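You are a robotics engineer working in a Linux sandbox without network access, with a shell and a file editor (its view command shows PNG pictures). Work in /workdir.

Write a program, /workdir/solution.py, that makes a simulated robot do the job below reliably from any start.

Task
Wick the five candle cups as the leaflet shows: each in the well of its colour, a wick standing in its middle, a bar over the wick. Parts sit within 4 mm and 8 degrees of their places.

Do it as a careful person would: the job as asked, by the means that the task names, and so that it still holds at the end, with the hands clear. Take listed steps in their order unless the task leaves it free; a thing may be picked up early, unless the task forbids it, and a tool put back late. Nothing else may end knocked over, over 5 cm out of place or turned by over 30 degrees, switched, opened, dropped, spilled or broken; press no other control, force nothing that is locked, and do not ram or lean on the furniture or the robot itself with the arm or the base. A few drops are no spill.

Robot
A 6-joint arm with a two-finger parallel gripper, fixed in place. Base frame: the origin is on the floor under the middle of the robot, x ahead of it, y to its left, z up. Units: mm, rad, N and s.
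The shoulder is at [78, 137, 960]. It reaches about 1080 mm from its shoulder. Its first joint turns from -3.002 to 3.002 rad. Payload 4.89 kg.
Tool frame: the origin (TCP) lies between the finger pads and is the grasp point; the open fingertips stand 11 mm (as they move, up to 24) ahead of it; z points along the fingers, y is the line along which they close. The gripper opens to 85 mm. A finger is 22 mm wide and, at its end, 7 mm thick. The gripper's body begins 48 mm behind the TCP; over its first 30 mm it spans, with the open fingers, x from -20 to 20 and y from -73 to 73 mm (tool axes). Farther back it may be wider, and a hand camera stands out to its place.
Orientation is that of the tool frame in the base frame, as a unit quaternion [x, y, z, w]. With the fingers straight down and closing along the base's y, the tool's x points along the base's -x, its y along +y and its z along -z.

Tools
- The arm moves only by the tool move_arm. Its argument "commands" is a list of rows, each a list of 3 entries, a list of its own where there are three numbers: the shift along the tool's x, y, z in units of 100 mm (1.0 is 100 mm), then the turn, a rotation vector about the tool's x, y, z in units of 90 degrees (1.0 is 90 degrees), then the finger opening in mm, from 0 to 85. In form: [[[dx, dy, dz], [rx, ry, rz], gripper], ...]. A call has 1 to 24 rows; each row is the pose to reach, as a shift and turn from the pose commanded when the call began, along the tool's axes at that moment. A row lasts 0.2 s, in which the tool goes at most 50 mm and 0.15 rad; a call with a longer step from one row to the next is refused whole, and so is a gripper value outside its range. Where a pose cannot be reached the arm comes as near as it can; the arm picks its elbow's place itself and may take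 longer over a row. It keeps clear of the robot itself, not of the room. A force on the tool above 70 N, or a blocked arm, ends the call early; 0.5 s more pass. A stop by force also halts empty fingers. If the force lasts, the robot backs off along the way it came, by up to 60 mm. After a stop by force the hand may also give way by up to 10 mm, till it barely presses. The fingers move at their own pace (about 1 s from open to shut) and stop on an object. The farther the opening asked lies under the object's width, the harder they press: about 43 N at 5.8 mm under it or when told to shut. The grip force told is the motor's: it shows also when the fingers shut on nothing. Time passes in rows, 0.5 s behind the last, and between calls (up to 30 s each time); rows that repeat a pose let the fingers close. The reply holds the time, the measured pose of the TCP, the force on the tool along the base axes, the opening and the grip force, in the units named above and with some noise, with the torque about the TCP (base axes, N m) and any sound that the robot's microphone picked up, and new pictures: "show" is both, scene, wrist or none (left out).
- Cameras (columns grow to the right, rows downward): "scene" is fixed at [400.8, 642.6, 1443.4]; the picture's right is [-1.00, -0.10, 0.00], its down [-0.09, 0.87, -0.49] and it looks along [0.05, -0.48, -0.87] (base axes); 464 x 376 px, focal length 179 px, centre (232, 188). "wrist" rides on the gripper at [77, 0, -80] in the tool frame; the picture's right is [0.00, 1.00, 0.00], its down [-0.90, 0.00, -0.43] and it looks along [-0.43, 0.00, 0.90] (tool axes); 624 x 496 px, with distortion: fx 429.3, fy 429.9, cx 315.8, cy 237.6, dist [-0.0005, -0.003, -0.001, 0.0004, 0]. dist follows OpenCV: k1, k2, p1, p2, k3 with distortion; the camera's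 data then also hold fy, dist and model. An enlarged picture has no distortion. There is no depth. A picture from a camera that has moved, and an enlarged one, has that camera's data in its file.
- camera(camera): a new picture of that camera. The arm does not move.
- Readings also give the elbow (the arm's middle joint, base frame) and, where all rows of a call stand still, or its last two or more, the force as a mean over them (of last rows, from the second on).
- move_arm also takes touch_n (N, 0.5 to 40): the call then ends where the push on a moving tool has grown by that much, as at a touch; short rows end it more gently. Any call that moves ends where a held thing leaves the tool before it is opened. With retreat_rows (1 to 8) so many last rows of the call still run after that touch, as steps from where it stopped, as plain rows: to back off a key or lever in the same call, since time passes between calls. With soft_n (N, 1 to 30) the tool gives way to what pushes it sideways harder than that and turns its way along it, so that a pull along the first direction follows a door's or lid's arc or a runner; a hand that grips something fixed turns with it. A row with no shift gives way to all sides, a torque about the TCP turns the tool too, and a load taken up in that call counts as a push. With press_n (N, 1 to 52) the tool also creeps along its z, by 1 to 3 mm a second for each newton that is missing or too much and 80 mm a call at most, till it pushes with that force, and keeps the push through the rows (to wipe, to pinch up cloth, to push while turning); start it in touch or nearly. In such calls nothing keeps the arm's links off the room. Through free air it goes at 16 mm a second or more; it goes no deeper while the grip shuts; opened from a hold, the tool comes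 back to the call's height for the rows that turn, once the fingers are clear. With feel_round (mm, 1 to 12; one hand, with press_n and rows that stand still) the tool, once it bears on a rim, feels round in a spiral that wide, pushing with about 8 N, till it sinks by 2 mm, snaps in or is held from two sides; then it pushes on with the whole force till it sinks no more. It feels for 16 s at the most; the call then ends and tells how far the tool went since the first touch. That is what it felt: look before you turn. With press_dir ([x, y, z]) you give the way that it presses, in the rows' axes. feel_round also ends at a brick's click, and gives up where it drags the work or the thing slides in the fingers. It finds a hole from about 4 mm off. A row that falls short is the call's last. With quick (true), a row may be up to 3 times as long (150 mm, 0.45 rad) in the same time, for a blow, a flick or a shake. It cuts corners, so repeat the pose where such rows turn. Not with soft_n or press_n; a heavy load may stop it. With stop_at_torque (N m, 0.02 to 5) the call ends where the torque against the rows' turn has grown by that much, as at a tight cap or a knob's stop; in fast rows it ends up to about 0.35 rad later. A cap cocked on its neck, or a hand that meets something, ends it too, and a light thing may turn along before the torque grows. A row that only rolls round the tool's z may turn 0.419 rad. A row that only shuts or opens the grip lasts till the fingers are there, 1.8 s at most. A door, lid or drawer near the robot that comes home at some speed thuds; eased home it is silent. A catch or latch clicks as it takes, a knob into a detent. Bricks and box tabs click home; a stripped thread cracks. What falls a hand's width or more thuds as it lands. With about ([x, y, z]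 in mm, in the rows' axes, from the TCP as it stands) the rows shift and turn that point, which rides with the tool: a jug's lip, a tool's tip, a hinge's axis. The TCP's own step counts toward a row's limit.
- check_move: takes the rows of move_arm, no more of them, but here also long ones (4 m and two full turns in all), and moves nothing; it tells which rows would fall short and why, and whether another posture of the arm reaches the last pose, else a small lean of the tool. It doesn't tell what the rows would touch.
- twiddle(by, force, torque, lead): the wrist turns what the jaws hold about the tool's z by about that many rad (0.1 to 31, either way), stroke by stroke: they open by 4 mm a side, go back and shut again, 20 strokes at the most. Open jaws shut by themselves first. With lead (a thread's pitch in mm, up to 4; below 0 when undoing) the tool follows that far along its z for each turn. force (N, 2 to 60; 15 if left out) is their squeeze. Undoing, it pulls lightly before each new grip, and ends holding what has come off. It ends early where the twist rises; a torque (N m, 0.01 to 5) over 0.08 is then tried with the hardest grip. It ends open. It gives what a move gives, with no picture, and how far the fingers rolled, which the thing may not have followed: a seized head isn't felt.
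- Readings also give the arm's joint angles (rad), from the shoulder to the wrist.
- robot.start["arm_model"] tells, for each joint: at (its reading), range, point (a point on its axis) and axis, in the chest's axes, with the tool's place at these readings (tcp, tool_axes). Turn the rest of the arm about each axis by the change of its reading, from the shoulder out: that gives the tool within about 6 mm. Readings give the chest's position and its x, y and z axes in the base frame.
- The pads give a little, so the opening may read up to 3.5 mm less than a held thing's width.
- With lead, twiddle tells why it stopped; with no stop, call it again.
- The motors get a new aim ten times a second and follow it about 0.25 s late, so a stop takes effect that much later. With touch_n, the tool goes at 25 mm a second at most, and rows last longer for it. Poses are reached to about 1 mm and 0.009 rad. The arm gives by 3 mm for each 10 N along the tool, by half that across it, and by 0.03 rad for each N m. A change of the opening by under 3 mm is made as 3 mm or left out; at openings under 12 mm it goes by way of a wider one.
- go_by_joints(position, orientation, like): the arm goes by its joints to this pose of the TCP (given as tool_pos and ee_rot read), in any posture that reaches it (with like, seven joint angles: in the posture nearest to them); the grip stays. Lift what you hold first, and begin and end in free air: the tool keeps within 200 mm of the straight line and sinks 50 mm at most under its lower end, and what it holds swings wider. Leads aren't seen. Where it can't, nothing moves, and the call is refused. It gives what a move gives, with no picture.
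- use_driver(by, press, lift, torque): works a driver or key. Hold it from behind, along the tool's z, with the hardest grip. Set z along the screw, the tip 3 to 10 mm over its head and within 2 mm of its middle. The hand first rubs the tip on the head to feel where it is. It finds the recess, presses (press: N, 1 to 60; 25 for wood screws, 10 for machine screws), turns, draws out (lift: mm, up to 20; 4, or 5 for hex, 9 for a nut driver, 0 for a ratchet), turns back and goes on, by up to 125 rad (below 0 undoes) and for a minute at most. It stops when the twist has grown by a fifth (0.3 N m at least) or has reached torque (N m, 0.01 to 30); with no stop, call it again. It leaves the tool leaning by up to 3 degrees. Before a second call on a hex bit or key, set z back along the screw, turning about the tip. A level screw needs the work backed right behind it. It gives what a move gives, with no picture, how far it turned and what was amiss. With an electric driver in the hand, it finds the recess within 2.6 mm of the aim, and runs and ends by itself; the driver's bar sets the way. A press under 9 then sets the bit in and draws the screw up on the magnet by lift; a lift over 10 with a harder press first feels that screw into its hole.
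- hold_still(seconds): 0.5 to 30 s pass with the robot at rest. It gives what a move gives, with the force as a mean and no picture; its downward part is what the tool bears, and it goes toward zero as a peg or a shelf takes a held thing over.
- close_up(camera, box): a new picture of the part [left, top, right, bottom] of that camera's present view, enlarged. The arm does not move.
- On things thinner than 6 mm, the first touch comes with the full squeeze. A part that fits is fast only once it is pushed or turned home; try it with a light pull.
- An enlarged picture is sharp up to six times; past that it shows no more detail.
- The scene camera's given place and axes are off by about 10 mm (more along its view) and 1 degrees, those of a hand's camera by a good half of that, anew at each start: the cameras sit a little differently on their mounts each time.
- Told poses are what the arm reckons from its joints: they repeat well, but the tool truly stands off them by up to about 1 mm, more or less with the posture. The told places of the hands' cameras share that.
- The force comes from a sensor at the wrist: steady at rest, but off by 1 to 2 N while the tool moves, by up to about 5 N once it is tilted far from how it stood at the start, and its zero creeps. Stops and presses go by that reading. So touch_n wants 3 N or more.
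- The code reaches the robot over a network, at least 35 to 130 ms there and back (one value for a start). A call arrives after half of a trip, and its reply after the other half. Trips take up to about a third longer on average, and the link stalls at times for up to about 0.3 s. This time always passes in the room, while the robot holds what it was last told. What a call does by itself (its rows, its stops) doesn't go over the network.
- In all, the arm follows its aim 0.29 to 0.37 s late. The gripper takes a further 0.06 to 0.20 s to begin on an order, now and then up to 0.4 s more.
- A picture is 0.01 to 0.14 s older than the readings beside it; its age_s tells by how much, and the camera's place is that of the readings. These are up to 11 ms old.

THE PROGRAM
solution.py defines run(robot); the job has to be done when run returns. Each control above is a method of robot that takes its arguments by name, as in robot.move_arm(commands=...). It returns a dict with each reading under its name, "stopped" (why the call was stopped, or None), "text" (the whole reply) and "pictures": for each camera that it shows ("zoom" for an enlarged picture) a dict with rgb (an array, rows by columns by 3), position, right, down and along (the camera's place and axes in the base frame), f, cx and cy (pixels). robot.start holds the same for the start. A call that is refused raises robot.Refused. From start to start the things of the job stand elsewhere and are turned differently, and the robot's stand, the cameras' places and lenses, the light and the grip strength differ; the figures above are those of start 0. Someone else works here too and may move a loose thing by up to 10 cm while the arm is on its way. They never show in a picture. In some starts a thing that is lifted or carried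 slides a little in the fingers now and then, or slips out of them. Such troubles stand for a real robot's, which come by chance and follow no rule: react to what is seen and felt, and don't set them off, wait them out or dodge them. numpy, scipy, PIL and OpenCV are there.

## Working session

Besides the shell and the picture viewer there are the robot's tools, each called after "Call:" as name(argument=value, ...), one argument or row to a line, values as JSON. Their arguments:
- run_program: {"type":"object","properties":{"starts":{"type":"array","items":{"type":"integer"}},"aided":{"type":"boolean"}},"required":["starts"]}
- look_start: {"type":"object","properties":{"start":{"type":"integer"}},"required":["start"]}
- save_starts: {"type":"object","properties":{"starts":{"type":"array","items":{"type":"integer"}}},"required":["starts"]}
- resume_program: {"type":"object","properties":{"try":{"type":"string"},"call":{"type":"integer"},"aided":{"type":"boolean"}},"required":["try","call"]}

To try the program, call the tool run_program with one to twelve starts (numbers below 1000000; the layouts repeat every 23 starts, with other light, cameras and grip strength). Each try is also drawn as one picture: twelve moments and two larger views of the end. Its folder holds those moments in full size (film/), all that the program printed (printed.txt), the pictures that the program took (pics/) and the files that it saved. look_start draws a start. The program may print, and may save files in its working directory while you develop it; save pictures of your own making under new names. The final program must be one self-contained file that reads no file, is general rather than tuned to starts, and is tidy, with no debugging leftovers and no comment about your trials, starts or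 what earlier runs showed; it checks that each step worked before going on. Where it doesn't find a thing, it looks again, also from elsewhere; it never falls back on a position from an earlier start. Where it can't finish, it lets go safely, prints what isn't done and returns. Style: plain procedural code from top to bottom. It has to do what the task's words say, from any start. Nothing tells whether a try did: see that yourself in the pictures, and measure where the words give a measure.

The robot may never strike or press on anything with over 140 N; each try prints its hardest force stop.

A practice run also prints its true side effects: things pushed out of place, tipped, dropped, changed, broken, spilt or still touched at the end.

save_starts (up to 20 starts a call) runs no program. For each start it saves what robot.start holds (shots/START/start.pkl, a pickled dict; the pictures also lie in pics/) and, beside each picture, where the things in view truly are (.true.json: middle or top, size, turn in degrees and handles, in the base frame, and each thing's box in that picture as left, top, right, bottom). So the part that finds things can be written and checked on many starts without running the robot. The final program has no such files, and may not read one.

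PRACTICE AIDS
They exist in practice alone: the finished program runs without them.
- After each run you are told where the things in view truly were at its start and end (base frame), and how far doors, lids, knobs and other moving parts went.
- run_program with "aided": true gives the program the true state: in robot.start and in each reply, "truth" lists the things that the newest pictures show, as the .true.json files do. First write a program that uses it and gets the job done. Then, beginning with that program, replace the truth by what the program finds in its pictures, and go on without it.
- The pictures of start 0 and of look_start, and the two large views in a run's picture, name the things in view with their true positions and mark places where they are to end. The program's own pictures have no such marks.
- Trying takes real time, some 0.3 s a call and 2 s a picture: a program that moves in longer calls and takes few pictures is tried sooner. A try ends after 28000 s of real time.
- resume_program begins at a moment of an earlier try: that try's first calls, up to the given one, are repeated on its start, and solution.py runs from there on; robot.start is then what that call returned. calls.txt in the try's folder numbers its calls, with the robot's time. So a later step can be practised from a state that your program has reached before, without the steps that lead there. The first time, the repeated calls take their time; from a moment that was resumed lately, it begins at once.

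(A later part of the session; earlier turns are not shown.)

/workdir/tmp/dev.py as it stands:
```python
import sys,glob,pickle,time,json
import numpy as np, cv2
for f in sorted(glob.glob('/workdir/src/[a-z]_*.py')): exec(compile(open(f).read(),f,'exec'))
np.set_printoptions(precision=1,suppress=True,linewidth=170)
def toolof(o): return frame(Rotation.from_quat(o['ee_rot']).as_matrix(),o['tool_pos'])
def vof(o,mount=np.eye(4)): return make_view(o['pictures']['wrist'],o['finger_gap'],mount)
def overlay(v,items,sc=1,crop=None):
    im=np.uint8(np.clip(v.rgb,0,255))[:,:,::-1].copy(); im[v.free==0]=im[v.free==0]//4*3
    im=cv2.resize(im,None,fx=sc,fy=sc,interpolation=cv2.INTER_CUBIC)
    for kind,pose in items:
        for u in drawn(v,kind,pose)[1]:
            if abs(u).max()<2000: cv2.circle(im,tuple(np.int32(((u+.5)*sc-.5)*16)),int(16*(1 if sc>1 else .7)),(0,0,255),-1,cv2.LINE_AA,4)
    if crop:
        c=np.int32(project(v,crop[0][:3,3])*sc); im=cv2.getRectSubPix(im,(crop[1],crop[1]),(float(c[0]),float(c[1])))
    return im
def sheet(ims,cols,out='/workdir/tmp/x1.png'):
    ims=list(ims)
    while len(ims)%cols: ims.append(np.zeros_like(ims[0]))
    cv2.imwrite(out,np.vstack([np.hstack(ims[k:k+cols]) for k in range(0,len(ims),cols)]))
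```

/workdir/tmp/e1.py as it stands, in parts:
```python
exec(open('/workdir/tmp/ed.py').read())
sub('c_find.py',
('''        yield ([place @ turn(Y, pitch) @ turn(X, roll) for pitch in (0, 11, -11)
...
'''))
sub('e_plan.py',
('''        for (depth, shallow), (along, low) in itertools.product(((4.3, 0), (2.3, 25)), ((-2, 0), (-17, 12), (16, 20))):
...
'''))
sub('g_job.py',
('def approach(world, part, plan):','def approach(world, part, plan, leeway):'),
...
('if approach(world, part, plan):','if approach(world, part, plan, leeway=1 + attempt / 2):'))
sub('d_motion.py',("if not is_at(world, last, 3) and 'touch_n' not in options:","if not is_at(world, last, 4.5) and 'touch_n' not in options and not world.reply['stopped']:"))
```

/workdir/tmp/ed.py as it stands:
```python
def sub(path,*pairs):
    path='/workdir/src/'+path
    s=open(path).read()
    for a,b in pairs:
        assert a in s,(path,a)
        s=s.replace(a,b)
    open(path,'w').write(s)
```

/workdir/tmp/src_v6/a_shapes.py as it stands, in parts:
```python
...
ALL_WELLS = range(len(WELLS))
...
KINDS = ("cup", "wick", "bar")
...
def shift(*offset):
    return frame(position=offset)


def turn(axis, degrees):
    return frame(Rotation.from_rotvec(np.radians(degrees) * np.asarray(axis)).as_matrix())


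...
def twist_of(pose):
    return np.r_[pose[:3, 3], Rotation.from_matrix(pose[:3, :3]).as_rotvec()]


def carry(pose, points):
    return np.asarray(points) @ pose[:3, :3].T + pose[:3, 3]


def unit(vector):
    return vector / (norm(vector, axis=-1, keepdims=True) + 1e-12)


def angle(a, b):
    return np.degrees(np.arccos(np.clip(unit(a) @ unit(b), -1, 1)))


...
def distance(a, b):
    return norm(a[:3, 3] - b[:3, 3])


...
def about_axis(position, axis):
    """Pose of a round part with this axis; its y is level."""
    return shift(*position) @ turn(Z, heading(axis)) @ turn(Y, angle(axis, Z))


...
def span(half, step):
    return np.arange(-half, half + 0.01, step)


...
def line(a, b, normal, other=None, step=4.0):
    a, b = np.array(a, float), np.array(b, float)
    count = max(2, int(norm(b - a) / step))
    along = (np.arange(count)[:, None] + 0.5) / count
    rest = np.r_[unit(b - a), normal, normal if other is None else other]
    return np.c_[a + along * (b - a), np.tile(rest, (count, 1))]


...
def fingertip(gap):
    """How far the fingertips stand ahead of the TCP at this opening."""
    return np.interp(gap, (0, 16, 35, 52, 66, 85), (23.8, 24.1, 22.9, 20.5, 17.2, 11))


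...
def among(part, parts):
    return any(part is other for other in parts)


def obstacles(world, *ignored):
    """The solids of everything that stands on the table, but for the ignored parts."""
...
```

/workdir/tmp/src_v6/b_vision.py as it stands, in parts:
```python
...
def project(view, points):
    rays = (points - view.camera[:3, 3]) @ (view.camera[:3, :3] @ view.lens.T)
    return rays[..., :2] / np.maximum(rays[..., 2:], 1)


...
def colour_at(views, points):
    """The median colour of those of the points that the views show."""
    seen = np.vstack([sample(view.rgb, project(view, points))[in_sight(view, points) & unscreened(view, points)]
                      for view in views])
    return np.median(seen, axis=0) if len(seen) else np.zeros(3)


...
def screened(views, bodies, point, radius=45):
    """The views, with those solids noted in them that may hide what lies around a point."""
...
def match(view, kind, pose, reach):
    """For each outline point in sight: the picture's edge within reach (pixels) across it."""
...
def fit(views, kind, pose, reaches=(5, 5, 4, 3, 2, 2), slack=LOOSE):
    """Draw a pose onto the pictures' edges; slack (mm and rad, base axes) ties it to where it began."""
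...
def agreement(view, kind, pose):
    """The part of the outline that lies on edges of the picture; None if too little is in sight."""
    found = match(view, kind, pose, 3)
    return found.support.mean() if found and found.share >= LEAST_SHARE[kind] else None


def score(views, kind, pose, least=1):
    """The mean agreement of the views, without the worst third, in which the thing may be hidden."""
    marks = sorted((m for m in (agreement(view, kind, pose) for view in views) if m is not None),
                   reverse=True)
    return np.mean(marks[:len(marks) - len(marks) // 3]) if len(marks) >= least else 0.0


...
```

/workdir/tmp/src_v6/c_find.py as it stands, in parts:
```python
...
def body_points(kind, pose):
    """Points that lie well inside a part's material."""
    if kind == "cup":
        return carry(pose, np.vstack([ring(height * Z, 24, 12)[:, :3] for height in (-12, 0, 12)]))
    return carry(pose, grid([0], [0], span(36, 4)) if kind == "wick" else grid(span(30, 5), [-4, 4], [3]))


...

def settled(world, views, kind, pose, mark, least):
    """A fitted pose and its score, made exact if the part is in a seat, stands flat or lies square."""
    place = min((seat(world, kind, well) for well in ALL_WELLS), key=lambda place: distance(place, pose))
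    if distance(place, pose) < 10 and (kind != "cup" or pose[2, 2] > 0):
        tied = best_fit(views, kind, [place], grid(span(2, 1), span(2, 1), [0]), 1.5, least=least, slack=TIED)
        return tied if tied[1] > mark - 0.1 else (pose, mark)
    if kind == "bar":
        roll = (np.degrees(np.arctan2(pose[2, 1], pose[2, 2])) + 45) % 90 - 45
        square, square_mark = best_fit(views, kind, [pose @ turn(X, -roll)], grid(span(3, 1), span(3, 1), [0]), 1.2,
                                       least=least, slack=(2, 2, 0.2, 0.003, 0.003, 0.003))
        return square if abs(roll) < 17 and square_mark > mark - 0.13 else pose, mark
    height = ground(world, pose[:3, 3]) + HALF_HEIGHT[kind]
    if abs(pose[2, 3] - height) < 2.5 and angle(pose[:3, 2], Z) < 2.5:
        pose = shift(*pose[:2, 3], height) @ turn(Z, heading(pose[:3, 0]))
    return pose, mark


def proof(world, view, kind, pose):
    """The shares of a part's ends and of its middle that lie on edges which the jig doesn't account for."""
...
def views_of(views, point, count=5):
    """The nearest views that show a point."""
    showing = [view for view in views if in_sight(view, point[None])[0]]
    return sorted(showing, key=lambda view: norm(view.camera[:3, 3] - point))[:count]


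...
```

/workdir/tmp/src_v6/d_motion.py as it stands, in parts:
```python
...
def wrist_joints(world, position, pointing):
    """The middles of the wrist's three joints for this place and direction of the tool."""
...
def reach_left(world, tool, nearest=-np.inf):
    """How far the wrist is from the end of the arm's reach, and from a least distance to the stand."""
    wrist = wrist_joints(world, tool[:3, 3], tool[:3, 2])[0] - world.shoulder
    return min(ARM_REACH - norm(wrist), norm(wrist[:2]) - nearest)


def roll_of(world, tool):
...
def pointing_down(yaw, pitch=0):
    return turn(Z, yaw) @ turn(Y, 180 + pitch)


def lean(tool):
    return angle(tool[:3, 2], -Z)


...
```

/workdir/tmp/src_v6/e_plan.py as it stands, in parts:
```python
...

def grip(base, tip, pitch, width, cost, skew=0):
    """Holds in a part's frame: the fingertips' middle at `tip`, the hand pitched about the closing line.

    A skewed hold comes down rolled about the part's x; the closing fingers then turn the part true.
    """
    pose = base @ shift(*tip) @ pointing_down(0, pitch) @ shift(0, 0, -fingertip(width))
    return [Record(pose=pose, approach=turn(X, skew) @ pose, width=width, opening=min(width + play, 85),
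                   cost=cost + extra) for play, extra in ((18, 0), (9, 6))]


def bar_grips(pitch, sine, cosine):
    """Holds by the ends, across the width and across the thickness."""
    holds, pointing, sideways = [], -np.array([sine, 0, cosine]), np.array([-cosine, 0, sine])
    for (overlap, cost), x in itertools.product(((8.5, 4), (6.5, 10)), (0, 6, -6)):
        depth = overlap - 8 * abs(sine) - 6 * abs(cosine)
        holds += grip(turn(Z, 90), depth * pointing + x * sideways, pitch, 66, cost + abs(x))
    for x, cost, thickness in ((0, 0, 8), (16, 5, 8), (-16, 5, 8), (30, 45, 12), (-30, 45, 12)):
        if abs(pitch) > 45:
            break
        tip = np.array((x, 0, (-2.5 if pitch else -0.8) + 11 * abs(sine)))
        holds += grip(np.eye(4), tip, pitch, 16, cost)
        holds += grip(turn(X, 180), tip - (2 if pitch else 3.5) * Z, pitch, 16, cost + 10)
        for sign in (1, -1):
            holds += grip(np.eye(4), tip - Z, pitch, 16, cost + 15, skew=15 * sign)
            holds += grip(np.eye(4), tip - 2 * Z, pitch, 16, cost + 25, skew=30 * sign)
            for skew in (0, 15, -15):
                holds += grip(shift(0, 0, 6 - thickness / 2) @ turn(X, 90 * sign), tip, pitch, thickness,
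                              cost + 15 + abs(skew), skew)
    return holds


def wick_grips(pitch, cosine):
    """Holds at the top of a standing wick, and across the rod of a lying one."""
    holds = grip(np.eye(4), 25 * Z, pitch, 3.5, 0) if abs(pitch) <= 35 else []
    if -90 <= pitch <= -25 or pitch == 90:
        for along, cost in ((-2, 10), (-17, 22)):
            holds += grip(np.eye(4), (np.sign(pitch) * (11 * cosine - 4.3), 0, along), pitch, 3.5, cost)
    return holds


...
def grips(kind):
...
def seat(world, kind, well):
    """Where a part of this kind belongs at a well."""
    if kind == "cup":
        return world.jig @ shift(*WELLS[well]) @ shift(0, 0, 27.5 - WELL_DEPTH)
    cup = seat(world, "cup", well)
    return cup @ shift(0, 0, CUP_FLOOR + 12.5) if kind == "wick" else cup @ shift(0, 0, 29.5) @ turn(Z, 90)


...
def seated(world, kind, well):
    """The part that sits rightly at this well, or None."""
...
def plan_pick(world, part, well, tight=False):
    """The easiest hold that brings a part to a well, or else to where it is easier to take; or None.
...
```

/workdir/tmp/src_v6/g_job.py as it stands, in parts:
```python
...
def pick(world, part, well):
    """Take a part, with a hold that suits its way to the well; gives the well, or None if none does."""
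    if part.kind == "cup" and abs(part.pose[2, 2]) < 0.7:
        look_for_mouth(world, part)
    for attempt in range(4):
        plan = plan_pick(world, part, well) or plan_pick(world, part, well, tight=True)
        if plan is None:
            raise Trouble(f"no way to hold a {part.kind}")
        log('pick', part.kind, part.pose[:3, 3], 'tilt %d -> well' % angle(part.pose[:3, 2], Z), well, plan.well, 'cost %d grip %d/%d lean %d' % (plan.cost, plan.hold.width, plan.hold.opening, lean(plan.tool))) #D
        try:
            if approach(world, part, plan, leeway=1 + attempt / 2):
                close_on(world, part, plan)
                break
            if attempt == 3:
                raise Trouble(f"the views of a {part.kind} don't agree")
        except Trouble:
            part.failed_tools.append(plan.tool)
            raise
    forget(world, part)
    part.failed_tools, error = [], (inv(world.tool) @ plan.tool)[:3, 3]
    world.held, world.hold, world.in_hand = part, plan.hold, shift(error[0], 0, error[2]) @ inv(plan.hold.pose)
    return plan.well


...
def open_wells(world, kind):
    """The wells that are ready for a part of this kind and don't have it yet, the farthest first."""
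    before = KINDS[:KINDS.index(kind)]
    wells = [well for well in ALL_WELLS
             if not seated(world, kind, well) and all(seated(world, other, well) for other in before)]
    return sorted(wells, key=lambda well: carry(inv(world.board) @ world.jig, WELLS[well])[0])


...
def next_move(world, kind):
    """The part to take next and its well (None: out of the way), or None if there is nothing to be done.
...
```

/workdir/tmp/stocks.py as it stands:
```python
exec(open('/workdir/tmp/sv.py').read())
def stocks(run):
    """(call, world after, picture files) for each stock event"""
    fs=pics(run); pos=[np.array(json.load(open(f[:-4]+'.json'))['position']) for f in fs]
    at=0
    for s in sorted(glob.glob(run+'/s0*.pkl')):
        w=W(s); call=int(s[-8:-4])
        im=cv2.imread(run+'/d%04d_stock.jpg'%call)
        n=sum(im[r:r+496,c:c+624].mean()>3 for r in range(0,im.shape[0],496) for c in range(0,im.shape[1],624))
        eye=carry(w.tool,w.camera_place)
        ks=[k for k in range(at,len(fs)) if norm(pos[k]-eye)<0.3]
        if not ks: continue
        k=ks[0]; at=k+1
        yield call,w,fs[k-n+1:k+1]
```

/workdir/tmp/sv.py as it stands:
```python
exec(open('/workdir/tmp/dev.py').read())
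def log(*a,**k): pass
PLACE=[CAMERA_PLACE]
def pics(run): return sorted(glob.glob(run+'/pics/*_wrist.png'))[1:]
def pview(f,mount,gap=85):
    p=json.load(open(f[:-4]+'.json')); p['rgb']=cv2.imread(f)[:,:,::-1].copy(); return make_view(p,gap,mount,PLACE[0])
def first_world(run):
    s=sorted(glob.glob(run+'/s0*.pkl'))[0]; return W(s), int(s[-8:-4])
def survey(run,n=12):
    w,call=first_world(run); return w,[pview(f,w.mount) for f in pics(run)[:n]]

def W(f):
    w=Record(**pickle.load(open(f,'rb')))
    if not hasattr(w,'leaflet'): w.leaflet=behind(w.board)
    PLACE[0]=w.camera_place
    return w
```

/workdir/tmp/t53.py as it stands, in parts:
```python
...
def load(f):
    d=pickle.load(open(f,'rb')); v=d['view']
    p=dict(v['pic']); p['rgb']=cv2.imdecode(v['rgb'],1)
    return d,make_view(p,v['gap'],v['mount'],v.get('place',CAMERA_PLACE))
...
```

```bash
cd /workdir && cat > tmp/t63.py <<'E'
exec(open('/workdir/tmp/sv.py').read())
w=W('/workdir/runs/024_start111/s0182.pkl')
for n in ('0138','0189'):
    d=pickle.load(open('/workdir/runs/024_start111/d%s_hold_wick.pkl'%n,'rb')); t=d['view']['tool']
    for dz in (0,-22,-40):
        T=shift(0,0,dz)@t; a,b,c=wrist_joints(w,T[:3,3],T[:3,2])
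        print(n,T[:3,3],'lean %.0f'%lean(T),'first',a-w.shoulder,'%.0f'%norm((a-w.shoulder)[:2]),'second',b-w.shoulder,'third',c-w.shoulder)
E
python tmp/t63.py; grep -h SHORT runs/02[0-4]*/log.txt | grep -v "row 4: the arm would meet the robot's body; short by 1[35]" | sed 's/.*rm can://' | cut -c1-140 | head -30; cat tmp/mc.py
```

```text
0138 [194.6 480.2 844.5] lean 45 first [165.1 155.1  -1.3] 227 second [ 73.7 252.4  -1.3] third [133.7 308.8  55.5]
0138 [194.6 480.2 822.5] lean 45 first [165.1 155.1 -23.3] 227 second [ 73.7 252.4 -23.3] third [133.7 308.8  33.5]
0138 [194.6 480.2 804.5] lean 45 first [165.1 155.1 -41.3] 227 second [ 73.7 252.4 -41.3] third [133.7 308.8  15.5]
0189 [181.1 478.  836.4] lean 61 first [106.7 186.  -95.6] 214 second [ -9.1 252.4 -95.6] third [ 14.7 293.9  -7.8]
0189 [181.1 478.  814.4] lean 61 first [ 106.7  186.  -117.6] 214 second [  -9.1  252.4 -117.6] third [ 14.7 293.9 -29.8]
0189 [181.1 478.  796.4] lean 61 first [ 106.7  186.  -135.6] 214 second [  -9.1  252.4 -135.6] third [ 14.7 293.9 -47.8]
 row 22 (row 22: the arm would meet the robot's body; short by 7.0 mm and 0.07 rad) [338.8, 556.8, 881.3]
 row 1 (row 1: the arm would meet the robot's body; short by 44.0 mm and 0.035 rad) [338.7, 556.8, 881.2]
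 row 2 (row 2: the arm would meet the robot's body; short by 17.0 mm and 0.07 rad) [238.3, 277.8, 1004.6]
 row 1 (row 1: the arm would meet the robot's body; short by 42.0 mm and 0.07 rad) [238.5, 277.9, 1004.5]
 row 1 (row 1: the arm would meet the robot's body; short by 39.0 mm and 0.052 rad) [238.5, 277.9, 1004.5]
 row 1 (row 1: the arm would meet the robot's body; short by 40.0 mm and 0.035 rad) [236.4, 280.1, 1004.5]
 row 2 (row 2: the arm would meet the robot's body; short by 17.0 mm and 0.07 rad) [238.6, 277.0, 1005.1]
 row 1 (row 1: the arm would meet the robot's body; short by 42.0 mm and 0.07 rad) [238.8, 277.1, 1005.0]
 row 1 (row 1: the arm would meet the robot's body; short by 39.0 mm and 0.052 rad) [238.8, 277.1, 1005.0]
 row 1 (row 1: the arm would meet the robot's body; short by 43.0 mm and 0.052 rad) [238.7, 277.1, 1005.0]
 row 3 (row 3: the arm would meet the robot's body; short by 8.0 mm and 0.087 rad) [211.7, 287.1, 1004.5]
 row 1 (row 1: the arm would meet the robot's body; short by 39.0 mm and 0.017 rad) [211.7, 287.1, 1004.4]
 row 1 (row 1: the arm would meet the robot's body; short by 41.0 mm and 0.14 rad) [211.7, 287.1, 1004.5]
 row 1 (row 1: the arm would meet the robot's body; short by 42.0 mm and 0.122 rad) [211.7, 287.1, 1004.5]
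 row 1 (row 1: the arm would meet the robot's body; short by 43.0 mm and 0.122 rad) [211.7, 287.1, 1004.5]
 row 1 (row 1: the arm would meet the robot's body; short by 19.0 mm and 0.087 rad) [210.3, 287.5, 1004.5]
 row 1 (row 1: the arm would meet the robot's body; short by 39.0 mm and 0.07 rad) [210.3, 287.5, 1004.5]
 row 3 (row 3: the arm would meet the robot's body; short by 9.0 mm and 0.087 rad) [211.4, 287.3, 1004.1]
 row 1 (row 1: the arm would meet the robot's body; short by 39.0 mm and 0.017 rad) [211.5, 287.3, 1004.1]
 row 1 (row 1: the arm would meet the robot's body; short by 41.0 mm and 0.14 rad) [211.5, 287.3, 1004.1]
 row 1 (row 1: the arm would meet the robot's body; short by 42.0 mm and 0.122 rad) [211.5, 287.3, 1004.1]
 row 1 (row 1: the arm would meet the robot's body; short by 43.0 mm and 0.122 rad) [211.5, 287.3, 1004.1]
 row 1 (row 1: the arm would meet the robot's body; short by 20.0 mm and 0.087 rad) [211.5, 287.3, 1004.1]
 row 1 (row 1: the arm would meet the robot's body; short by 39.0 mm and 0.07 rad) [211.5, 287.3, 1004.1]
 row 1 (row 1: the arm would meet the robot's body; short by 13.0 mm and 0.052 rad) [250.1, 262.5, 1005.2]
 row 1 (row 1: the arm would meet the robot's body; short by 38.0 mm and 0.052 rad) [250.1, 262.5, 1005.1]
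 row 1 (row 1: the arm would meet the robot's body; short by 41.0 mm and 0.052 rad) [250.1, 262.5, 1005.1]
 row 1 (row 1: the arm would meet the robot's body; short by 39.0 mm and 0.035 rad) [249.9, 263.6, 1005.2]
 row 1 (row 1: the arm would meet the robot's body; short by 41.0 mm and 0.105 rad) [249.9, 263.6, 1005.2]
 row 2 (row 2: joint 3 at its end (1 is at the shoulder); short by 21.0 mm and 0.0 rad) [529.1, 742.5, 837.0]
exec(open('/workdir/tmp/why.py').read().split("if __name__")[0])
import copy
kind=sys.argv[1]; N=int(sys.argv[2]); rng=np.random.default_rng(int(sys.argv[3]))
runs=sorted(glob.glob('runs/019_start*')+glob.glob('runs/021_start*'))
def stage(run):
    w=W(sorted(glob.glob(run+'/s0*.pkl'))[0]); w.held=None
    for k in KINDS[:KINDS.index(kind)]:
        for j,p in enumerate([p for p in w.parts if p.kind==k][:5]): p.pose=seat(w,k,p.colour if k=='cup' else j)
    return w
fails=0;n=0;steps=[];T=[]
while n<N:
    run=runs[rng.integers(len(runs))]; w=stage(run)
    ps=[p for p in w.parts if p.kind==kind]; rng.shuffle(ps); p=ps[0]; done=rng.integers(5)
    wells=open_wells(w,kind)
    for q,j in zip(ps[1:1+done],wells): q.pose=seat(w,kind,q.colour if kind=='cup' else j)
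    well=p.colour if kind=='cup' else (open_wells(w,kind) or [None])[0]
    if well is None: continue
    to=seat(w,kind,well)[:3,3]-p.pose[:3,3]
    xy=p.pose[:2,3]+unit(to)[:2]*rng.uniform(0,70)+rng.normal(0,35,2)
    att={'cup':[turn(Y,90),turn(Y,90),turn(Y,180)],'wick':[turn(Y,96)],'bar':[turn(X,0),turn(X,90),turn(X,180)]}[kind]
    a=rng.integers(len(att)); pose=shift(*xy,0)@turn(Z,rng.uniform(0,360))@att[a]
    pts=carry(pose,np.vstack([EDGES[kind][:,:3],HALF_HEIGHT[kind]*Z]))
    g=ground(w,pts)
    if g.max()!=g.min(): continue
    pose=shift(0,0,g[0]-pts[:,2].min())@pose
    pts=np.vstack([carry(pose,EDGES[kind][:,:3]),body_points(kind,pose)])
    if min(gap_to(b,pts).min() for b in obstacles(w,p))<-0.1: continue
    p.pose=pose; n+=1; out=[]
    for step in range(6):
        if step==1 and out[0]=='none' or step==2:
            for q in ps[1:]:
                if not among(q,[seated(w,kind,j) for j in ALL_WELLS]): q.pose=seat(w,kind,q.colour if kind=='cup' else [j for j in open_wells(w,kind) if j!=well][0])
        t=time.time(); plan=plan_pick(w,p,well) or plan_pick(w,p,well,True); T.append(time.time()-t)
        if plan is None and step==0: out.append('none'); continue
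        if plan is None: out.append('NONE'); break
        out.append('%s/%d'%(plan.well,plan.cost))
        if plan.well is not None: break
        w.held,w.hold,w.in_hand=p,plan.hold,inv(plan.hold.pose)
        _,goal=plan_put(w,None); w.held=None
        p.pose=goal
        if kind=='bar':
            roll=(np.degrees(np.arctan2(goal[2,1],goal[2,2]))+45)%90-45; p.pose=goal@turn(X,-roll)
        if kind=='cup':
            tl=angle(goal[:3,2],Z); p.pose=shift(*goal[:3,3])@turn(Z,heading(goal[:3,2]))@turn(Y,90*round(tl/90))
        p.pose=shift(0,0,w.board[2,3]-extent(kind,p.pose)[0])@p.pose
    else: out.append('LOOP')
    steps.append(len(out))
    if out[-1] in('NONE','LOOP'):
        fails+=1; q=Record(**vars(p)); 
        print(run[5:],'done',done,'att',a,'at',carry(inv(w.board),pose[:3,3]).round(),'hd %.0f'%heading(pose[:3,0 if kind=='bar' else 2]),'near %.0f'%min(gap_to(b,pts).min() for b in obstacles(w,p)),out,flush=True)
        pickle.dump(vars(w),open('tmp/mc_%s_%d.pkl'%(kind,fails),'wb'))
print(kind,'fails',fails,'of',n,'steps',np.bincount(steps),'time',np.percentile(T,[50,90,100]))
```

```bash
cd /workdir && cat > tmp/e10.py <<'E'
exec(open('/workdir/tmp/ed.py').read())
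sub('c_find.py',
('''def settled(world, views, kind, pose, mark, least):
    """A fitted pose and its score, made exact if the part is in a seat, stands flat or lies square."""
''','''def end_for_end(world, views, pose):
    """The best pose of a lying wick along its own line, with the tab at either end."""
    ways = pose, about_axis(pose[:3, 3], pose[:3, 2] * (-1, -1, 1))
    poses = [fit(views, "wick", way @ shift(0, 0, along), (3, 3, 2, 2), slack=(3, 3, 3, 0.1, 0.1, 0.1))
             for way in ways for along in span(15, 3)]
    return max(poses, key=lambda pose: np.sum([proof(world, view, "wick", pose) for view in views]))


def settled(world, views, kind, pose, mark, least):
    """A fitted pose and its score, made exact if the part is in a seat, stands flat or lies square."""
    if kind == "wick" and abs(pose[2, 2]) < 0.6 and len(views) > 1 and mark > 0.4:
        pose = end_for_end(world, views, pose)
        return pose, score(views, kind, pose, least)
'''))
sub('d_motion.py',
('''    """How far the wrist is from the end of the arm's reach, and from a least distance to the stand."""
''','''    """How far the wrist is from the end of the arm's reach, and from a least distance to the stand.

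    That distance grows where the wrist gets lower than the shoulder.
    """
'''),
("norm(wrist[:2]) - nearest)","norm(wrist[:2]) - nearest + min(0, wrist[2] + 40) / 2)"))
sub('e_plan.py',
('''def grip(base, tip, pitch, width, cost, skew=0):
    """Holds in a part's frame: the fingertips' middle at `tip`, the hand pitched about the closing line.

    A skewed hold comes down rolled about the part's x; the closing fingers then turn the part true.
    """
    pose = base @ shift(*tip) @ pointing_down(0, pitch) @ shift(0, 0, -fingertip(width))
    return [Record(pose=pose, approach=turn(X, skew) @ pose, width=width, opening=min(width + play, 85),
                   cost=cost + extra) for play, extra in ((18, 0), (9, 6))]
''','''def grip(base, tip, pitch, width, cost, roll=0, yaw=0):
    """Holds in a part's frame: the fingertips' middle at `tip`, the hand pitched about the closing line.

    The hand may come down rolled or yawed against the part; the closing fingers then turn the part true.
    """
    pose = base @ shift(*tip) @ pointing_down(0, pitch) @ shift(0, 0, -fingertip(width))
    approach = shift(tip[0], 0, 0) @ turn(Z, yaw) @ turn(X, roll) @ shift(-tip[0], 0, 0) @ pose
    spanned = (width + 22 * abs(np.sin(np.radians(yaw)))) / np.cos(np.radians(yaw))
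    return [Record(pose=pose, approach=approach, width=width, opening=min(spanned + play, 85), cost=cost + extra)
            for play, extra in ((18, 0), (9, 6))]
'''),
('''        holds += grip(np.eye(4), tip, pitch, 16, cost)
        holds += grip(turn(X, 180), tip - (2 if pitch else 3.5) * Z, pitch, 16, cost + 10)
        for sign in (1, -1):
            holds += grip(np.eye(4), tip - Z, pitch, 16, cost + 15, skew=15 * sign)
            holds += grip(np.eye(4), tip - 2 * Z, pitch, 16, cost + 25, skew=30 * sign)
            for skew in (0, 15, -15):
                holds += grip(shift(0, 0, 6 - thickness / 2) @ turn(X, 90 * sign), tip, pitch, thickness,
                              cost + 15 + abs(skew), skew)
''','''        for yaw in (0, 25, -25, 50, -50) if abs(x) < 20 else (0,):
            holds += grip(np.eye(4), tip, pitch, 16, cost + 0.6 * abs(yaw), yaw=yaw)
            holds += grip(turn(X, 180), tip - (2 if pitch else 3.5) * Z, pitch, 16, cost + 10 + 0.6 * abs(yaw),
                          yaw=yaw)
        for sign in (1, -1):
            holds += grip(np.eye(4), tip - Z, pitch, 16, cost + 45, roll=15 * sign)
            on_side = shift(0, 0, 6 - thickness / 2) @ turn(X, 90 * sign)
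            for roll, yaw in ((0, 0), (15, 0), (-15, 0), (0, 30), (0, -30)):
                holds += grip(on_side, tip, pitch, thickness, cost + 15 + abs(roll + yaw), roll, yaw)
'''),
('''        for along, cost in ((-2, 10), (-17, 22)):
            holds += grip(np.eye(4), (np.sign(pitch) * (11 * cosine - 4.3), 0, along), pitch, 3.5, cost)
''','''        for along, depth, cost in ((-2, 4.3, 10), (-17, 4.3, 22), (-2, 1.3, 70)):
            holds += grip(np.eye(4), (np.sign(pitch) * (11 * cosine - depth), 0, along), pitch, 3.5, cost)
'''))
sub('g_job.py',("'cost %d grip %d/%d lean %d' % (plan.cost, plan.hold.width, plan.hold.opening, lean(plan.tool))","'cost %d grip %d/%d lean %d askew' % (plan.cost, plan.hold.width, plan.hold.opening, lean(plan.tool)), np.degrees(twist_of(plan.hold.approach @ inv(plan.hold.pose))[3:])"))
E
python tmp/e10.py; cat > tmp/t64.py <<'E'
exec(open('/workdir/tmp/sv.py').read())
def desc(pl):
    if pl is None: return None
    h=pl.hold
    return 'well %s cost %.0f grip %d/%d lean %.0f askew %s x %.0f'%(pl.well,pl.cost,h.width,h.opening,lean(pl.tool),np.degrees(twist_of(h.approach@inv(h.pose))[3:]).round().tolist(),(h.pose@shift(0,0,24))[0,3])
if __name__=='__main__':
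  print(len(grips('bar')))
  for f,kind in (('024_start111/s0199','wick'),('024_start33/s0188','bar')):
    w=W('/workdir/runs/'+f+'.pkl')
    for p in [p for p in w.parts if p.kind==kind and not among(p,[seated(w,kind,k) for k in ALL_WELLS])]:
        p.failed_tools=[]; t=time.time(); print(f,desc(plan_pick(w,p,open_wells(w,kind)[0]) or plan_pick(w,p,open_wells(w,kind)[0],True)),'%.1fs'%(time.time()-t))
  seen=set()
  for run in sorted(glob.glob('/workdir/runs/0[12]*_start*'))[::-1]:
    s=int(run.split('start')[1])%23
    fs=sorted(glob.glob(run+'/s0*.pkl'))
    if s in seen or not fs: continue
    w=W(fs[0])
    if len(w.parts)<15 or any(seated(w,'cup',k) for k in ALL_WELLS): continue
    seen.add(s); w.held=None
    for kind in KINDS:
        while open_wells(w,kind):
            for q in w.parts: q.failed_tools=[]
            p,well=next_move(w,kind); t=time.time()
            pl=plan_pick(w,p,well) or plan_pick(w,p,well,True)
            if pl is None or pl.cost>30 or pl.well is None or not np.allclose(pl.hold.approach,pl.hold.pose): print(s,kind,p.pose[:3,3].round(),'tilt %.0f'%angle(p.pose[:3,2],Z),desc(pl),'%.1fs'%(time.time()-t),flush=True)
            p.pose=seat(w,kind,well)
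  print(sorted(seen))
E
python tmp/t64.py
```

```text
1932
024_start111/s0199 well None cost 111 grip 3/21 lean 45 askew [0.0, 0.0, 0.0] x -6 0.6s
024_start33/s0188 well None cost 87 grip 16/69 lean 45 askew [-0.0, 0.0, 50.0] x 0 0.3s
14 bar [340. 699. 756.] tilt 90 well None cost 28 grip 8/17 lean 0 askew [0.0, 0.0, 0.0] x -16 1.5s
6 bar [272. 731. 779.] tilt 60 well 0 cost 40 grip 66/84 lean 16 askew [-0.0, 0.0, 0.0] x -0 0.8s
6 bar [494. 689. 756.] tilt 90 well None cost 9 grip 66/84 lean 0 askew [0.0, 0.0, 0.0] x 0 2.6s
20 wick [572. 378. 746.] tilt 95 well None cost 57 grip 3/21 lean 50 askew [0.0, 0.0, 0.0] x -3 0.8s
20 bar [441. 738. 770.] tilt 59 None 0.9s
20 bar [504. 738. 770.] tilt 59 well None cost 50 grip 66/84 lean 1 askew [0.0, -0.0, 0.0] x 0 0.9s
12 wick [430. 374. 746.] tilt 95 well None cost 57 grip 3/21 lean 50 askew [0.0, 0.0, 0.0] x -3 0.9s
10 bar [679. 792. 750.] tilt 8 well 3 cost 46 grip 16/45 lean 28 askew [0.0, -0.0, -25.0] x 16 0.3s
9 bar [584. 711. 757.] tilt 90 well None cost 63 grip 66/84 lean 0 askew [0.0, 0.0, 0.0] x -0 2.1s
7 wick [477. 379. 746.] tilt 95 well None cost 57 grip 3/21 lean 50 askew [0.0, 0.0, 0.0] x -3 0.8s
7 bar [422. 732. 782.] tilt 60 well 0 cost 56 grip 66/84 lean 0 askew [0.0, -0.0, 0.0] x 0 0.4s
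0 bar [639. 710. 754.] tilt 0 well 2 cost 60 grip 16/69 lean 15 askew [0.0, -0.0, 50.0] x 16 0.3s
19 wick [272. 396. 748.] tilt 97 well None cost 64 grip 3/21 lean 37 askew [0.0, -0.0, 0.0] x -1 0.5s
22 bar [679. 746. 757.] tilt 89 well None cost 39 grip 8/26 lean 16 askew [15.0, 0.0, 0.0] x 0 0.6s
[0, 1, 2, 3, 4, 5, 6, 7, 8, 9, 10, 11, 12, 13, 14, 15, 16, 17, 18, 19, 20, 21, 22]
```

```bash
cd /workdir && cat > tmp/t65.py <<'E'
exec(open('/workdir/tmp/sv.py').read())
ims=[]
for run in ('024_start43','024_start75','024_start30'):
    w,views=survey('/workdir/runs/'+run,16)
    print(run,[(p.pose[:3,3].round().tolist(),round(p.mark,2)) for p in w.parts if p.kind=='bar'])
    for p in w.parts:
        if p.kind=='bar' and 50<angle(p.pose[:3,2],Z)<70:
            near=views_of(views,p.pose[:3,3])
            print('  ',p.pose[:3,3],carry(inv(w.jig),p.pose[:3,3]),[np.round(proof(w,v,'bar',p.pose),2).tolist() for v in near],colour_at(near,body_points('bar',p.pose)))
            ims+=[overlay(v,[('bar',p.pose)],2,(p.pose,330)) for v in near]+[np.zeros((330,330,3),np.uint8)]*(5-len(near))
sheet(ims,5)
E
python tmp/t65.py; grep 'parts:' runs/024_start43/log.txt | sed 's/ [wc][0-9]\?([^)]*)//g' | cut -c1-220
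```

```text
024_start43 [([441.0, 738.0, 770.0], np.float64(0.77)), ([655.0, 570.0, 763.0], np.float64(0.72)), ([504.0, 738.0, 770.0], np.float64(0.72)), ([685.0, 607.0, 761.0], np.float64(0.7)), ([795.0, 684.0, 760.0], np.float64(0.67)), ([717.0, 690.0, 755.0], np.float64(0.65)), ([755.0, 571.0, 763.0], np.float64(0.63))]
   [440.6 737.8 769.9] [35.6 53.4 -4.5] [[0.43, 0.63], [0.47, 0.66], [0.09, 0.09]] [79. 67. 55.]
   [504.2 737.8 769.8] [99.2 53.4 -4.6] [[0.38, 0.62], [0.14, 0.03], [0.45, 0.61], [0.18, 0.13], [0.03, 0.07]] [79. 68. 56.]
024_start75 [([454.0, 570.0, 762.0], np.float64(0.81)), ([554.0, 570.0, 762.0], np.float64(0.74)), ([455.0, 620.0, 762.0], np.float64(0.7)), ([616.0, 662.0, 754.0], np.float64(0.66)), ([494.0, 689.0, 756.0], np.float64(0.62)), ([272.0, 731.0, 779.0], np.float64(0.51))]
   [271.7 731.5 778.5] [66.9 48.1  4.4] [[0.29, 0.46], [0.49, 0.65], [0.13, 0.06], [0.06, 0.13]] [73.5 67.5 60. ]
024_start30 [([606.0, 571.0, 763.0], np.float64(0.73)), ([631.0, 624.0, 762.0], np.float64(0.7)), ([729.0, 717.0, 756.0], np.float64(0.66)), ([422.0, 732.0, 782.0], np.float64(0.66)), ([706.0, 571.0, 763.0], np.float64(0.65)), ([647.0, 746.0, 751.0], np.float64(0.64))]
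   [421.7 732.1 781.5] [65.6 47.3  6.8] [[0.47, 0.67], [0.37, 0.66], [0.09, 0.08]] [77. 68. 57.]
  16    46s parts: b(440,737,769 t59 0.77) b(655,570,762 t0 0.72) b(504,737,769 t58 0.72) b(685,607,760 t9 0.70) b(794,683,759 t8 0.67) b(717,689,754 t0 0.65) b(754,570,762 t0 0.63)
  70   190s parts: b(438,735,772 t65 0.69) b(655,570,762 t0 0.72) b(506,737,769 t64 0.52) b(685,607,760 t9 0.70) b(794,683,759 t8 0.67) b(716,690,754 t0 0.72) b(754,570,762 t0 0.63)
 127   320s parts: b(438,735,772 t65 0.69) b(655,570,761 t0 0.59) b(506,737,769 t64 0.52) b(685,607,759 t9 0.68) b(794,683,759 t8 0.67) b(716,690,754 t0 0.72) b(755,570,762 t0 0.66)
 142   352s parts: b(440,736,771 t64 0.75) b(655,570,761 t0 0.59) b(509,737,768 t65 0.64) b(685,607,759 t9 0.68) b(794,683,759 t8 0.67) b(716,690,754 t0 0.72) b(755,570,762 t0 0.66)
 151   372s parts: b(655,570,761 t0 0.59) b(685,607,759 t9 0.68) b(794,683,759 t8 0.67) b(718,690,753 t0 0.72) b(755,570,762 t0 0.66)
 210   512s parts: b(259,692,819 t0 0.59) b(333,692,819 t0 0.68) b(405,692,819 t0 0.66) b(477,693,819 t0 0.72) b(548,692,819 t0 0.67)
```

View /workdir/tmp/x1.png

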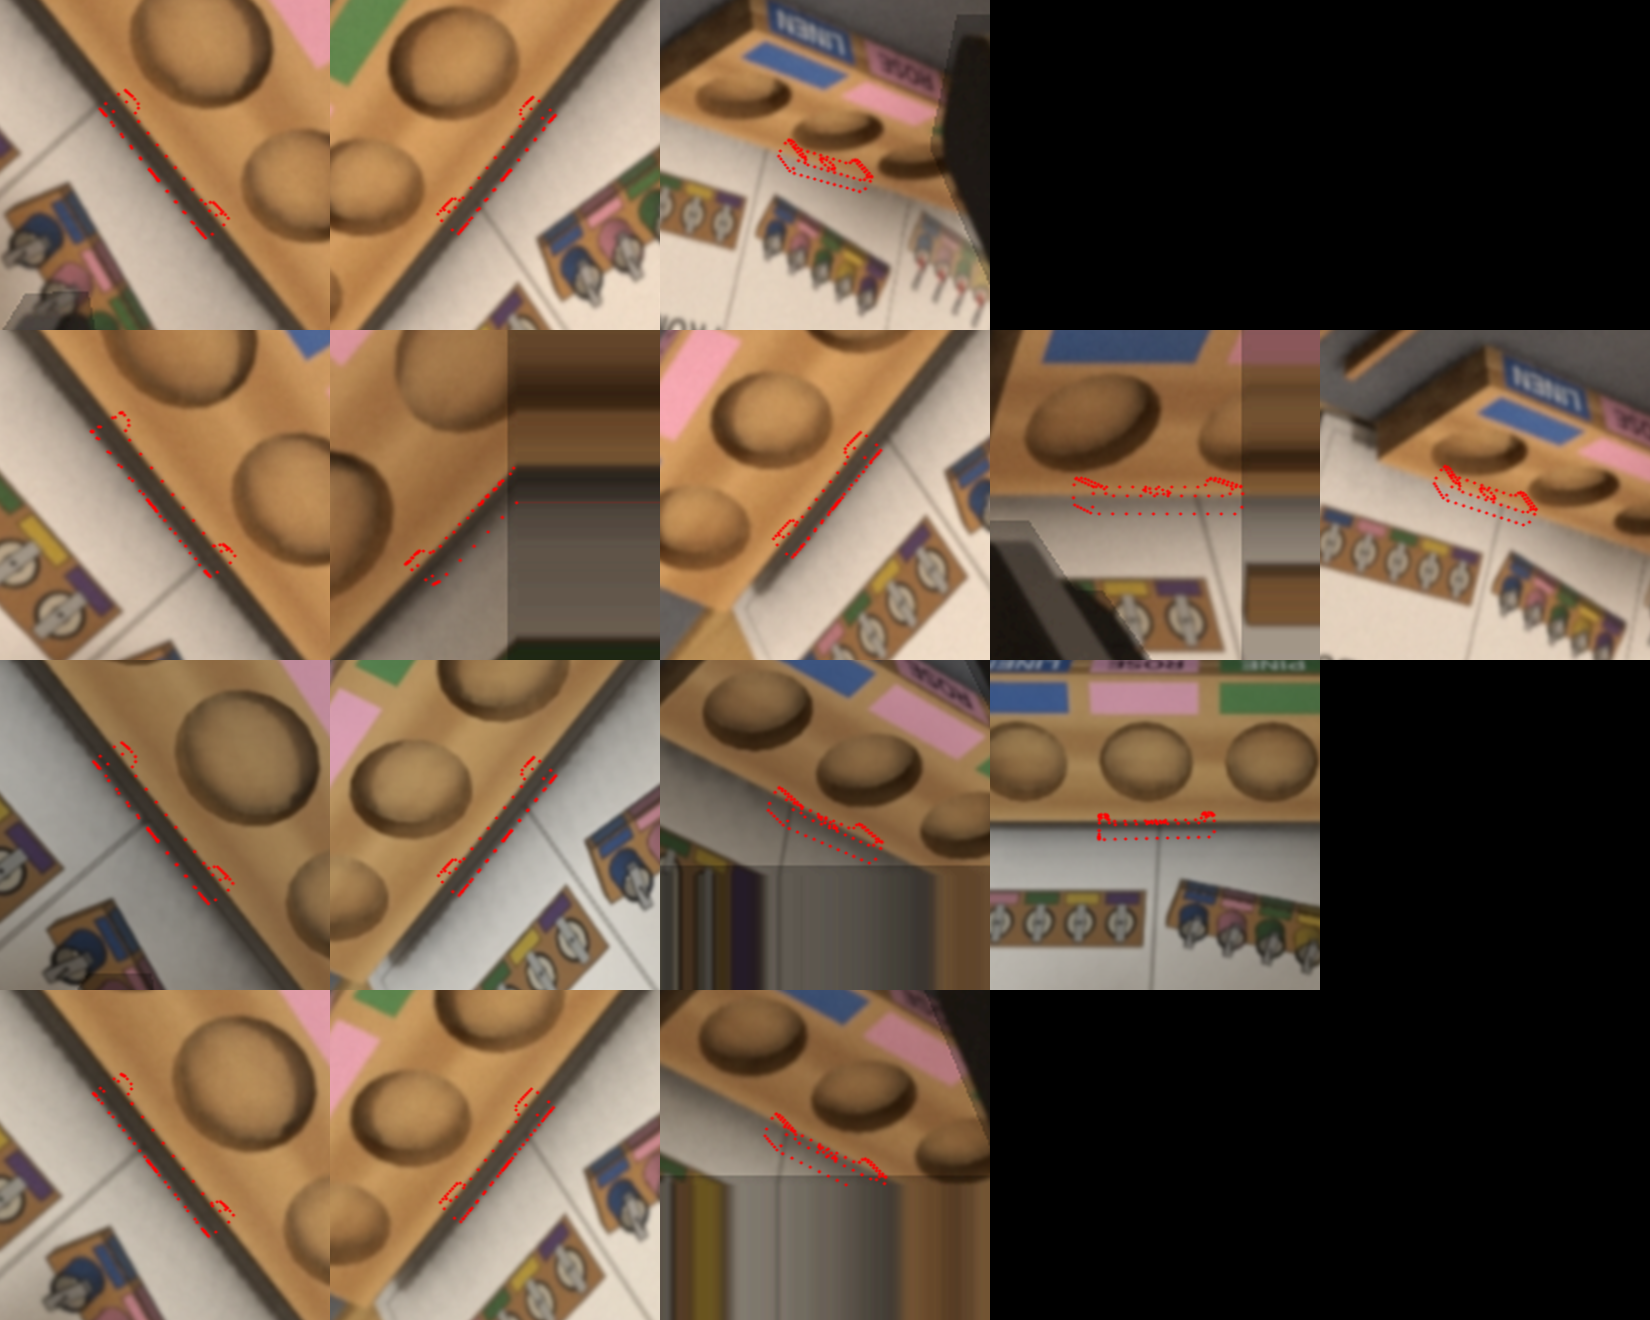

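```bash
cd /workdir && cat > tmp/t66.py <<'E'
exec(open('/workdir/tmp/sv.py').read())
def cross(view,pose):
    f=match(view,'bar',pose,3)
    if not f: return 0.
    d=unit(np.diff(project(view,carry(pose,[(-20,0,0),(20,0,0)])),axis=0)[0])
    m=(abs(f.normals@d)>0.7)&(abs(carry(inv(pose),f.points)[:,0])>20)
    return f.support[m].sum()/max(m.sum(),12)
out=[]
for run in sorted(glob.glob('/workdir/runs/0[12]*_start*')):
    if int(run.split('/')[-1][:3])<20: continue
    P={int(f.split('/')[-1].split('_')[0]):f for f in glob.glob(run+'/pics/*_wrist.png')}
    prev=[]; last=0
    for sf in sorted(glob.glob(run+'/s0*.pkl')):
        w=W(sf); call=int(sf[-8:-4]); bars=[p for p in w.parts if p.kind=='bar']
        new=[p for p in bars if all(distance(p.pose,q)>13 for q in prev) and not among(p,[seated(w,'bar',k) for k in ALL_WELLS])]
        if new:
            im=cv2.imread(run+'/d%04d_stock.jpg'%call); n=sum(im[r:r+496,c:c+624].any() for r in range(0,im.shape[0],496) for c in range(0,1872,624))
            views=[pview(P[k],w.mount) for k in sorted(k for k in P if 0<k<=call)[-n:]]
            for p in new:
                near=screened(views_of(views,p.pose[:3,3]),obstacles(w,*bars),p.pose[:3,3])
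                if len(near)<2: continue
                pr=np.array([proof(w,v,'bar',p.pose) for v in near]); cr=np.array([cross(v,p.pose) for v in near]); ag=[agreement(v,'bar',p.pose) for v in near]
                out.append((np.sort(cr)[-2:].mean(),run[-14:],call,p.pose[:3,3].round().tolist(),round(angle(p.pose[:3,2],Z)),round(float(p.mark),2),'proof %.2f'%np.sort(np.sqrt(pr.prod(1)))[-2:].mean(),[None if a is None else round(float(a),2) for a in ag]))
        prev=[p.pose for p in bars]
out.sort(key=lambda r:r[0]); print(len(out))
for r in out[:26]: print('%.2f'%r[0],*r[1:])
print(np.percentile([r[0] for r in out],[10,25,50])*100)
E
python tmp/t66.py
```

```text
91
0.00 ns/024_start75 16 [272.0, 731.0, 779.0] 60 0.51 proof 0.46 [0.52, 0.7, 0.32]
0.01 ns/024_start30 16 [422.0, 732.0, 782.0] 60 0.66 proof 0.53 [0.68, 0.63]
0.01 ns/024_start75 171 [377.0, 574.0, 755.0] 180 0.82 proof 0.01 [0.01, 0.01, 0.0]
0.01 ns/024_start43 16 [504.0, 738.0, 770.0] 59 0.72 proof 0.48 [0.71, 0.72]
0.01 ns/021_start10 173 [365.0, 639.0, 755.0] 179 0.82 proof 0.02 [0.02, 0.02]
0.02 ns/023_start18 423 [255.0, 558.0, 755.0] 1 0.82 proof 0.02 [0.05, 0.03]
0.02 ns/024_start43 16 [441.0, 738.0, 770.0] 59 0.77 proof 0.50 [0.75, 0.78]
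0.03 ns/021_start10 210 [476.0, 551.0, 755.0] 1 0.68 proof 0.02 [0.02, 0.03]
0.04 uns/023_start4 212 [379.0, 604.0, 757.0] 90 0.69 proof 0.05 [0.06, 0.06, 0.06]
0.05 ns/021_start19 202 [220.0, 524.0, 755.0] 179 0.77 proof 0.03 [0.03, 0.06]
0.05 uns/023_start0 171 [617.0, 653.0, 755.0] 0 0.76 proof 0.09 [0.12, 0.03, 0.05]
0.07 ns/023_start18 373 [15.0, 529.0, 755.0] 0 0.76 proof 0.11 [0.13, 0.11, 0.1]
0.11 ns/021_start19 192 [261.0, 600.0, 755.0] 174 0.78 proof 0.07 [0.04, 0.11, 0.05]
0.11 uns/021_start6 203 [550.0, 680.0, 757.0] 89 0.64 proof 0.10 [None, 0.32]
0.27 ns/024_start43 16 [655.0, 570.0, 763.0] 0 0.72 proof 0.33 [0.71, 0.62]
0.27 ns/023_start12 16 [572.0, 740.0, 751.0] 8 0.67 proof 0.22 [0.44, 0.54]
0.28 ns/021_start18 359 [339.0, 509.0, 768.0] 17 0.55 proof 0.45 [0.55, 0.54, 0.56, 0.55, 0.56]
0.29 ns/024_start35 16 [573.0, 740.0, 750.0] 8 0.7 proof 0.22 [0.52, 0.54]
0.30 ns/023_start16 16 [506.0, 690.0, 755.0] 0 0.74 proof 0.47 [0.53, 0.53]
0.31 ns/021_start19 16 [455.0, 572.0, 763.0] 7 0.72 proof 0.39 [0.51, 0.54]
0.31 ns/023_start22 15 [640.0, 614.0, 762.0] 0 0.76 proof 0.30 [0.75, None]
0.31 ns/021_start10 16 [606.0, 620.0, 763.0] 2 0.73 proof 0.23 [0.69, None]
0.33 ns/021_start16 16 [506.0, 690.0, 755.0] 2 0.75 proof 0.51 [0.58, 0.56]
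0.34 ns/021_start12 16 [572.0, 740.0, 751.0] 10 0.67 proof 0.26 [0.55, 0.56]
0.35 s/024_start111 16 [455.0, 571.0, 763.0] 0 0.73 proof 0.44 [0.67, 0.49]
0.35 ns/023_start16 16 [505.0, 654.0, 763.0] 0 0.76 proof 0.52 [None, 0.48, 0.59]
[ 5.1 33.9 48.7]
```

```bash
cd /workdir && cat tmp/t58.py | head -20; head -5 runs/024_start43/calls.txt | cut -c1-200; ls runs/024_start43/pics/*_wrist.png | wc -l; grep -c "wrist" runs/024_start43/calls.txt; wc -l runs/024_start43/calls.txt
```

```text
exec(open('/workdir/tmp/stocks.py').read())
run,calls,xy=sys.argv[1],[int(c) for c in sys.argv[2].split(',')],np.array(eval(sys.argv[3]))
ims=[]
for call,w,fs in stocks(run):
    if call not in calls: continue
    w.held=None
    views=[pview(f,w.mount) for f in fs]; bodies=obstacles(w); t=time.time()
    for guesses,offsets in bar_seeds(w,views):
        p0=guesses[0][:3,3]
        if norm(p0[:2]-xy)>40: continue
        near=screened(views_of(views,p0),bodies,p0)
        if len(near)<2: print('few views'); continue
        pose,mark=best_fit(near,'bar',guesses,offsets,1.2,tries=8,least=2)
        pose,mark=settled(w,near,'bar',pose,mark,2)
        pr=np.array([proof(w,v,'bar',pose) for v in near])
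        print(call,p0,'->',pose[:3,3],'hd %.0f tilt %.0f mark %.2f'%(heading(pose[:3,0]),angle(pose[:3,2],Z),mark),[agreement(v,'bar',pose) and round(agreement(v,'bar',pose),2) for v in near],'conv',is_convincing(w,near,'bar',pose),np.sqrt(pr.prod(1)).round(2).tolist(),colour_at(near,body_points('bar',pose)),'poss',is_possible(w,'bar',pose))
        ims+=[overlay(v,[('bar',pose)],3,(pose,360)) for v in near[:3]]
    print('time %.1f'%(time.time()-t))
if ims: sheet(ims[:15],5)
1 4.4 s move_arm
2 7.4 s move_arm
3 12.2 s move_arm
4 16.1 s move_arm
5 18.1 s move_arm
83
0
211 runs/024_start43/calls.txt
```

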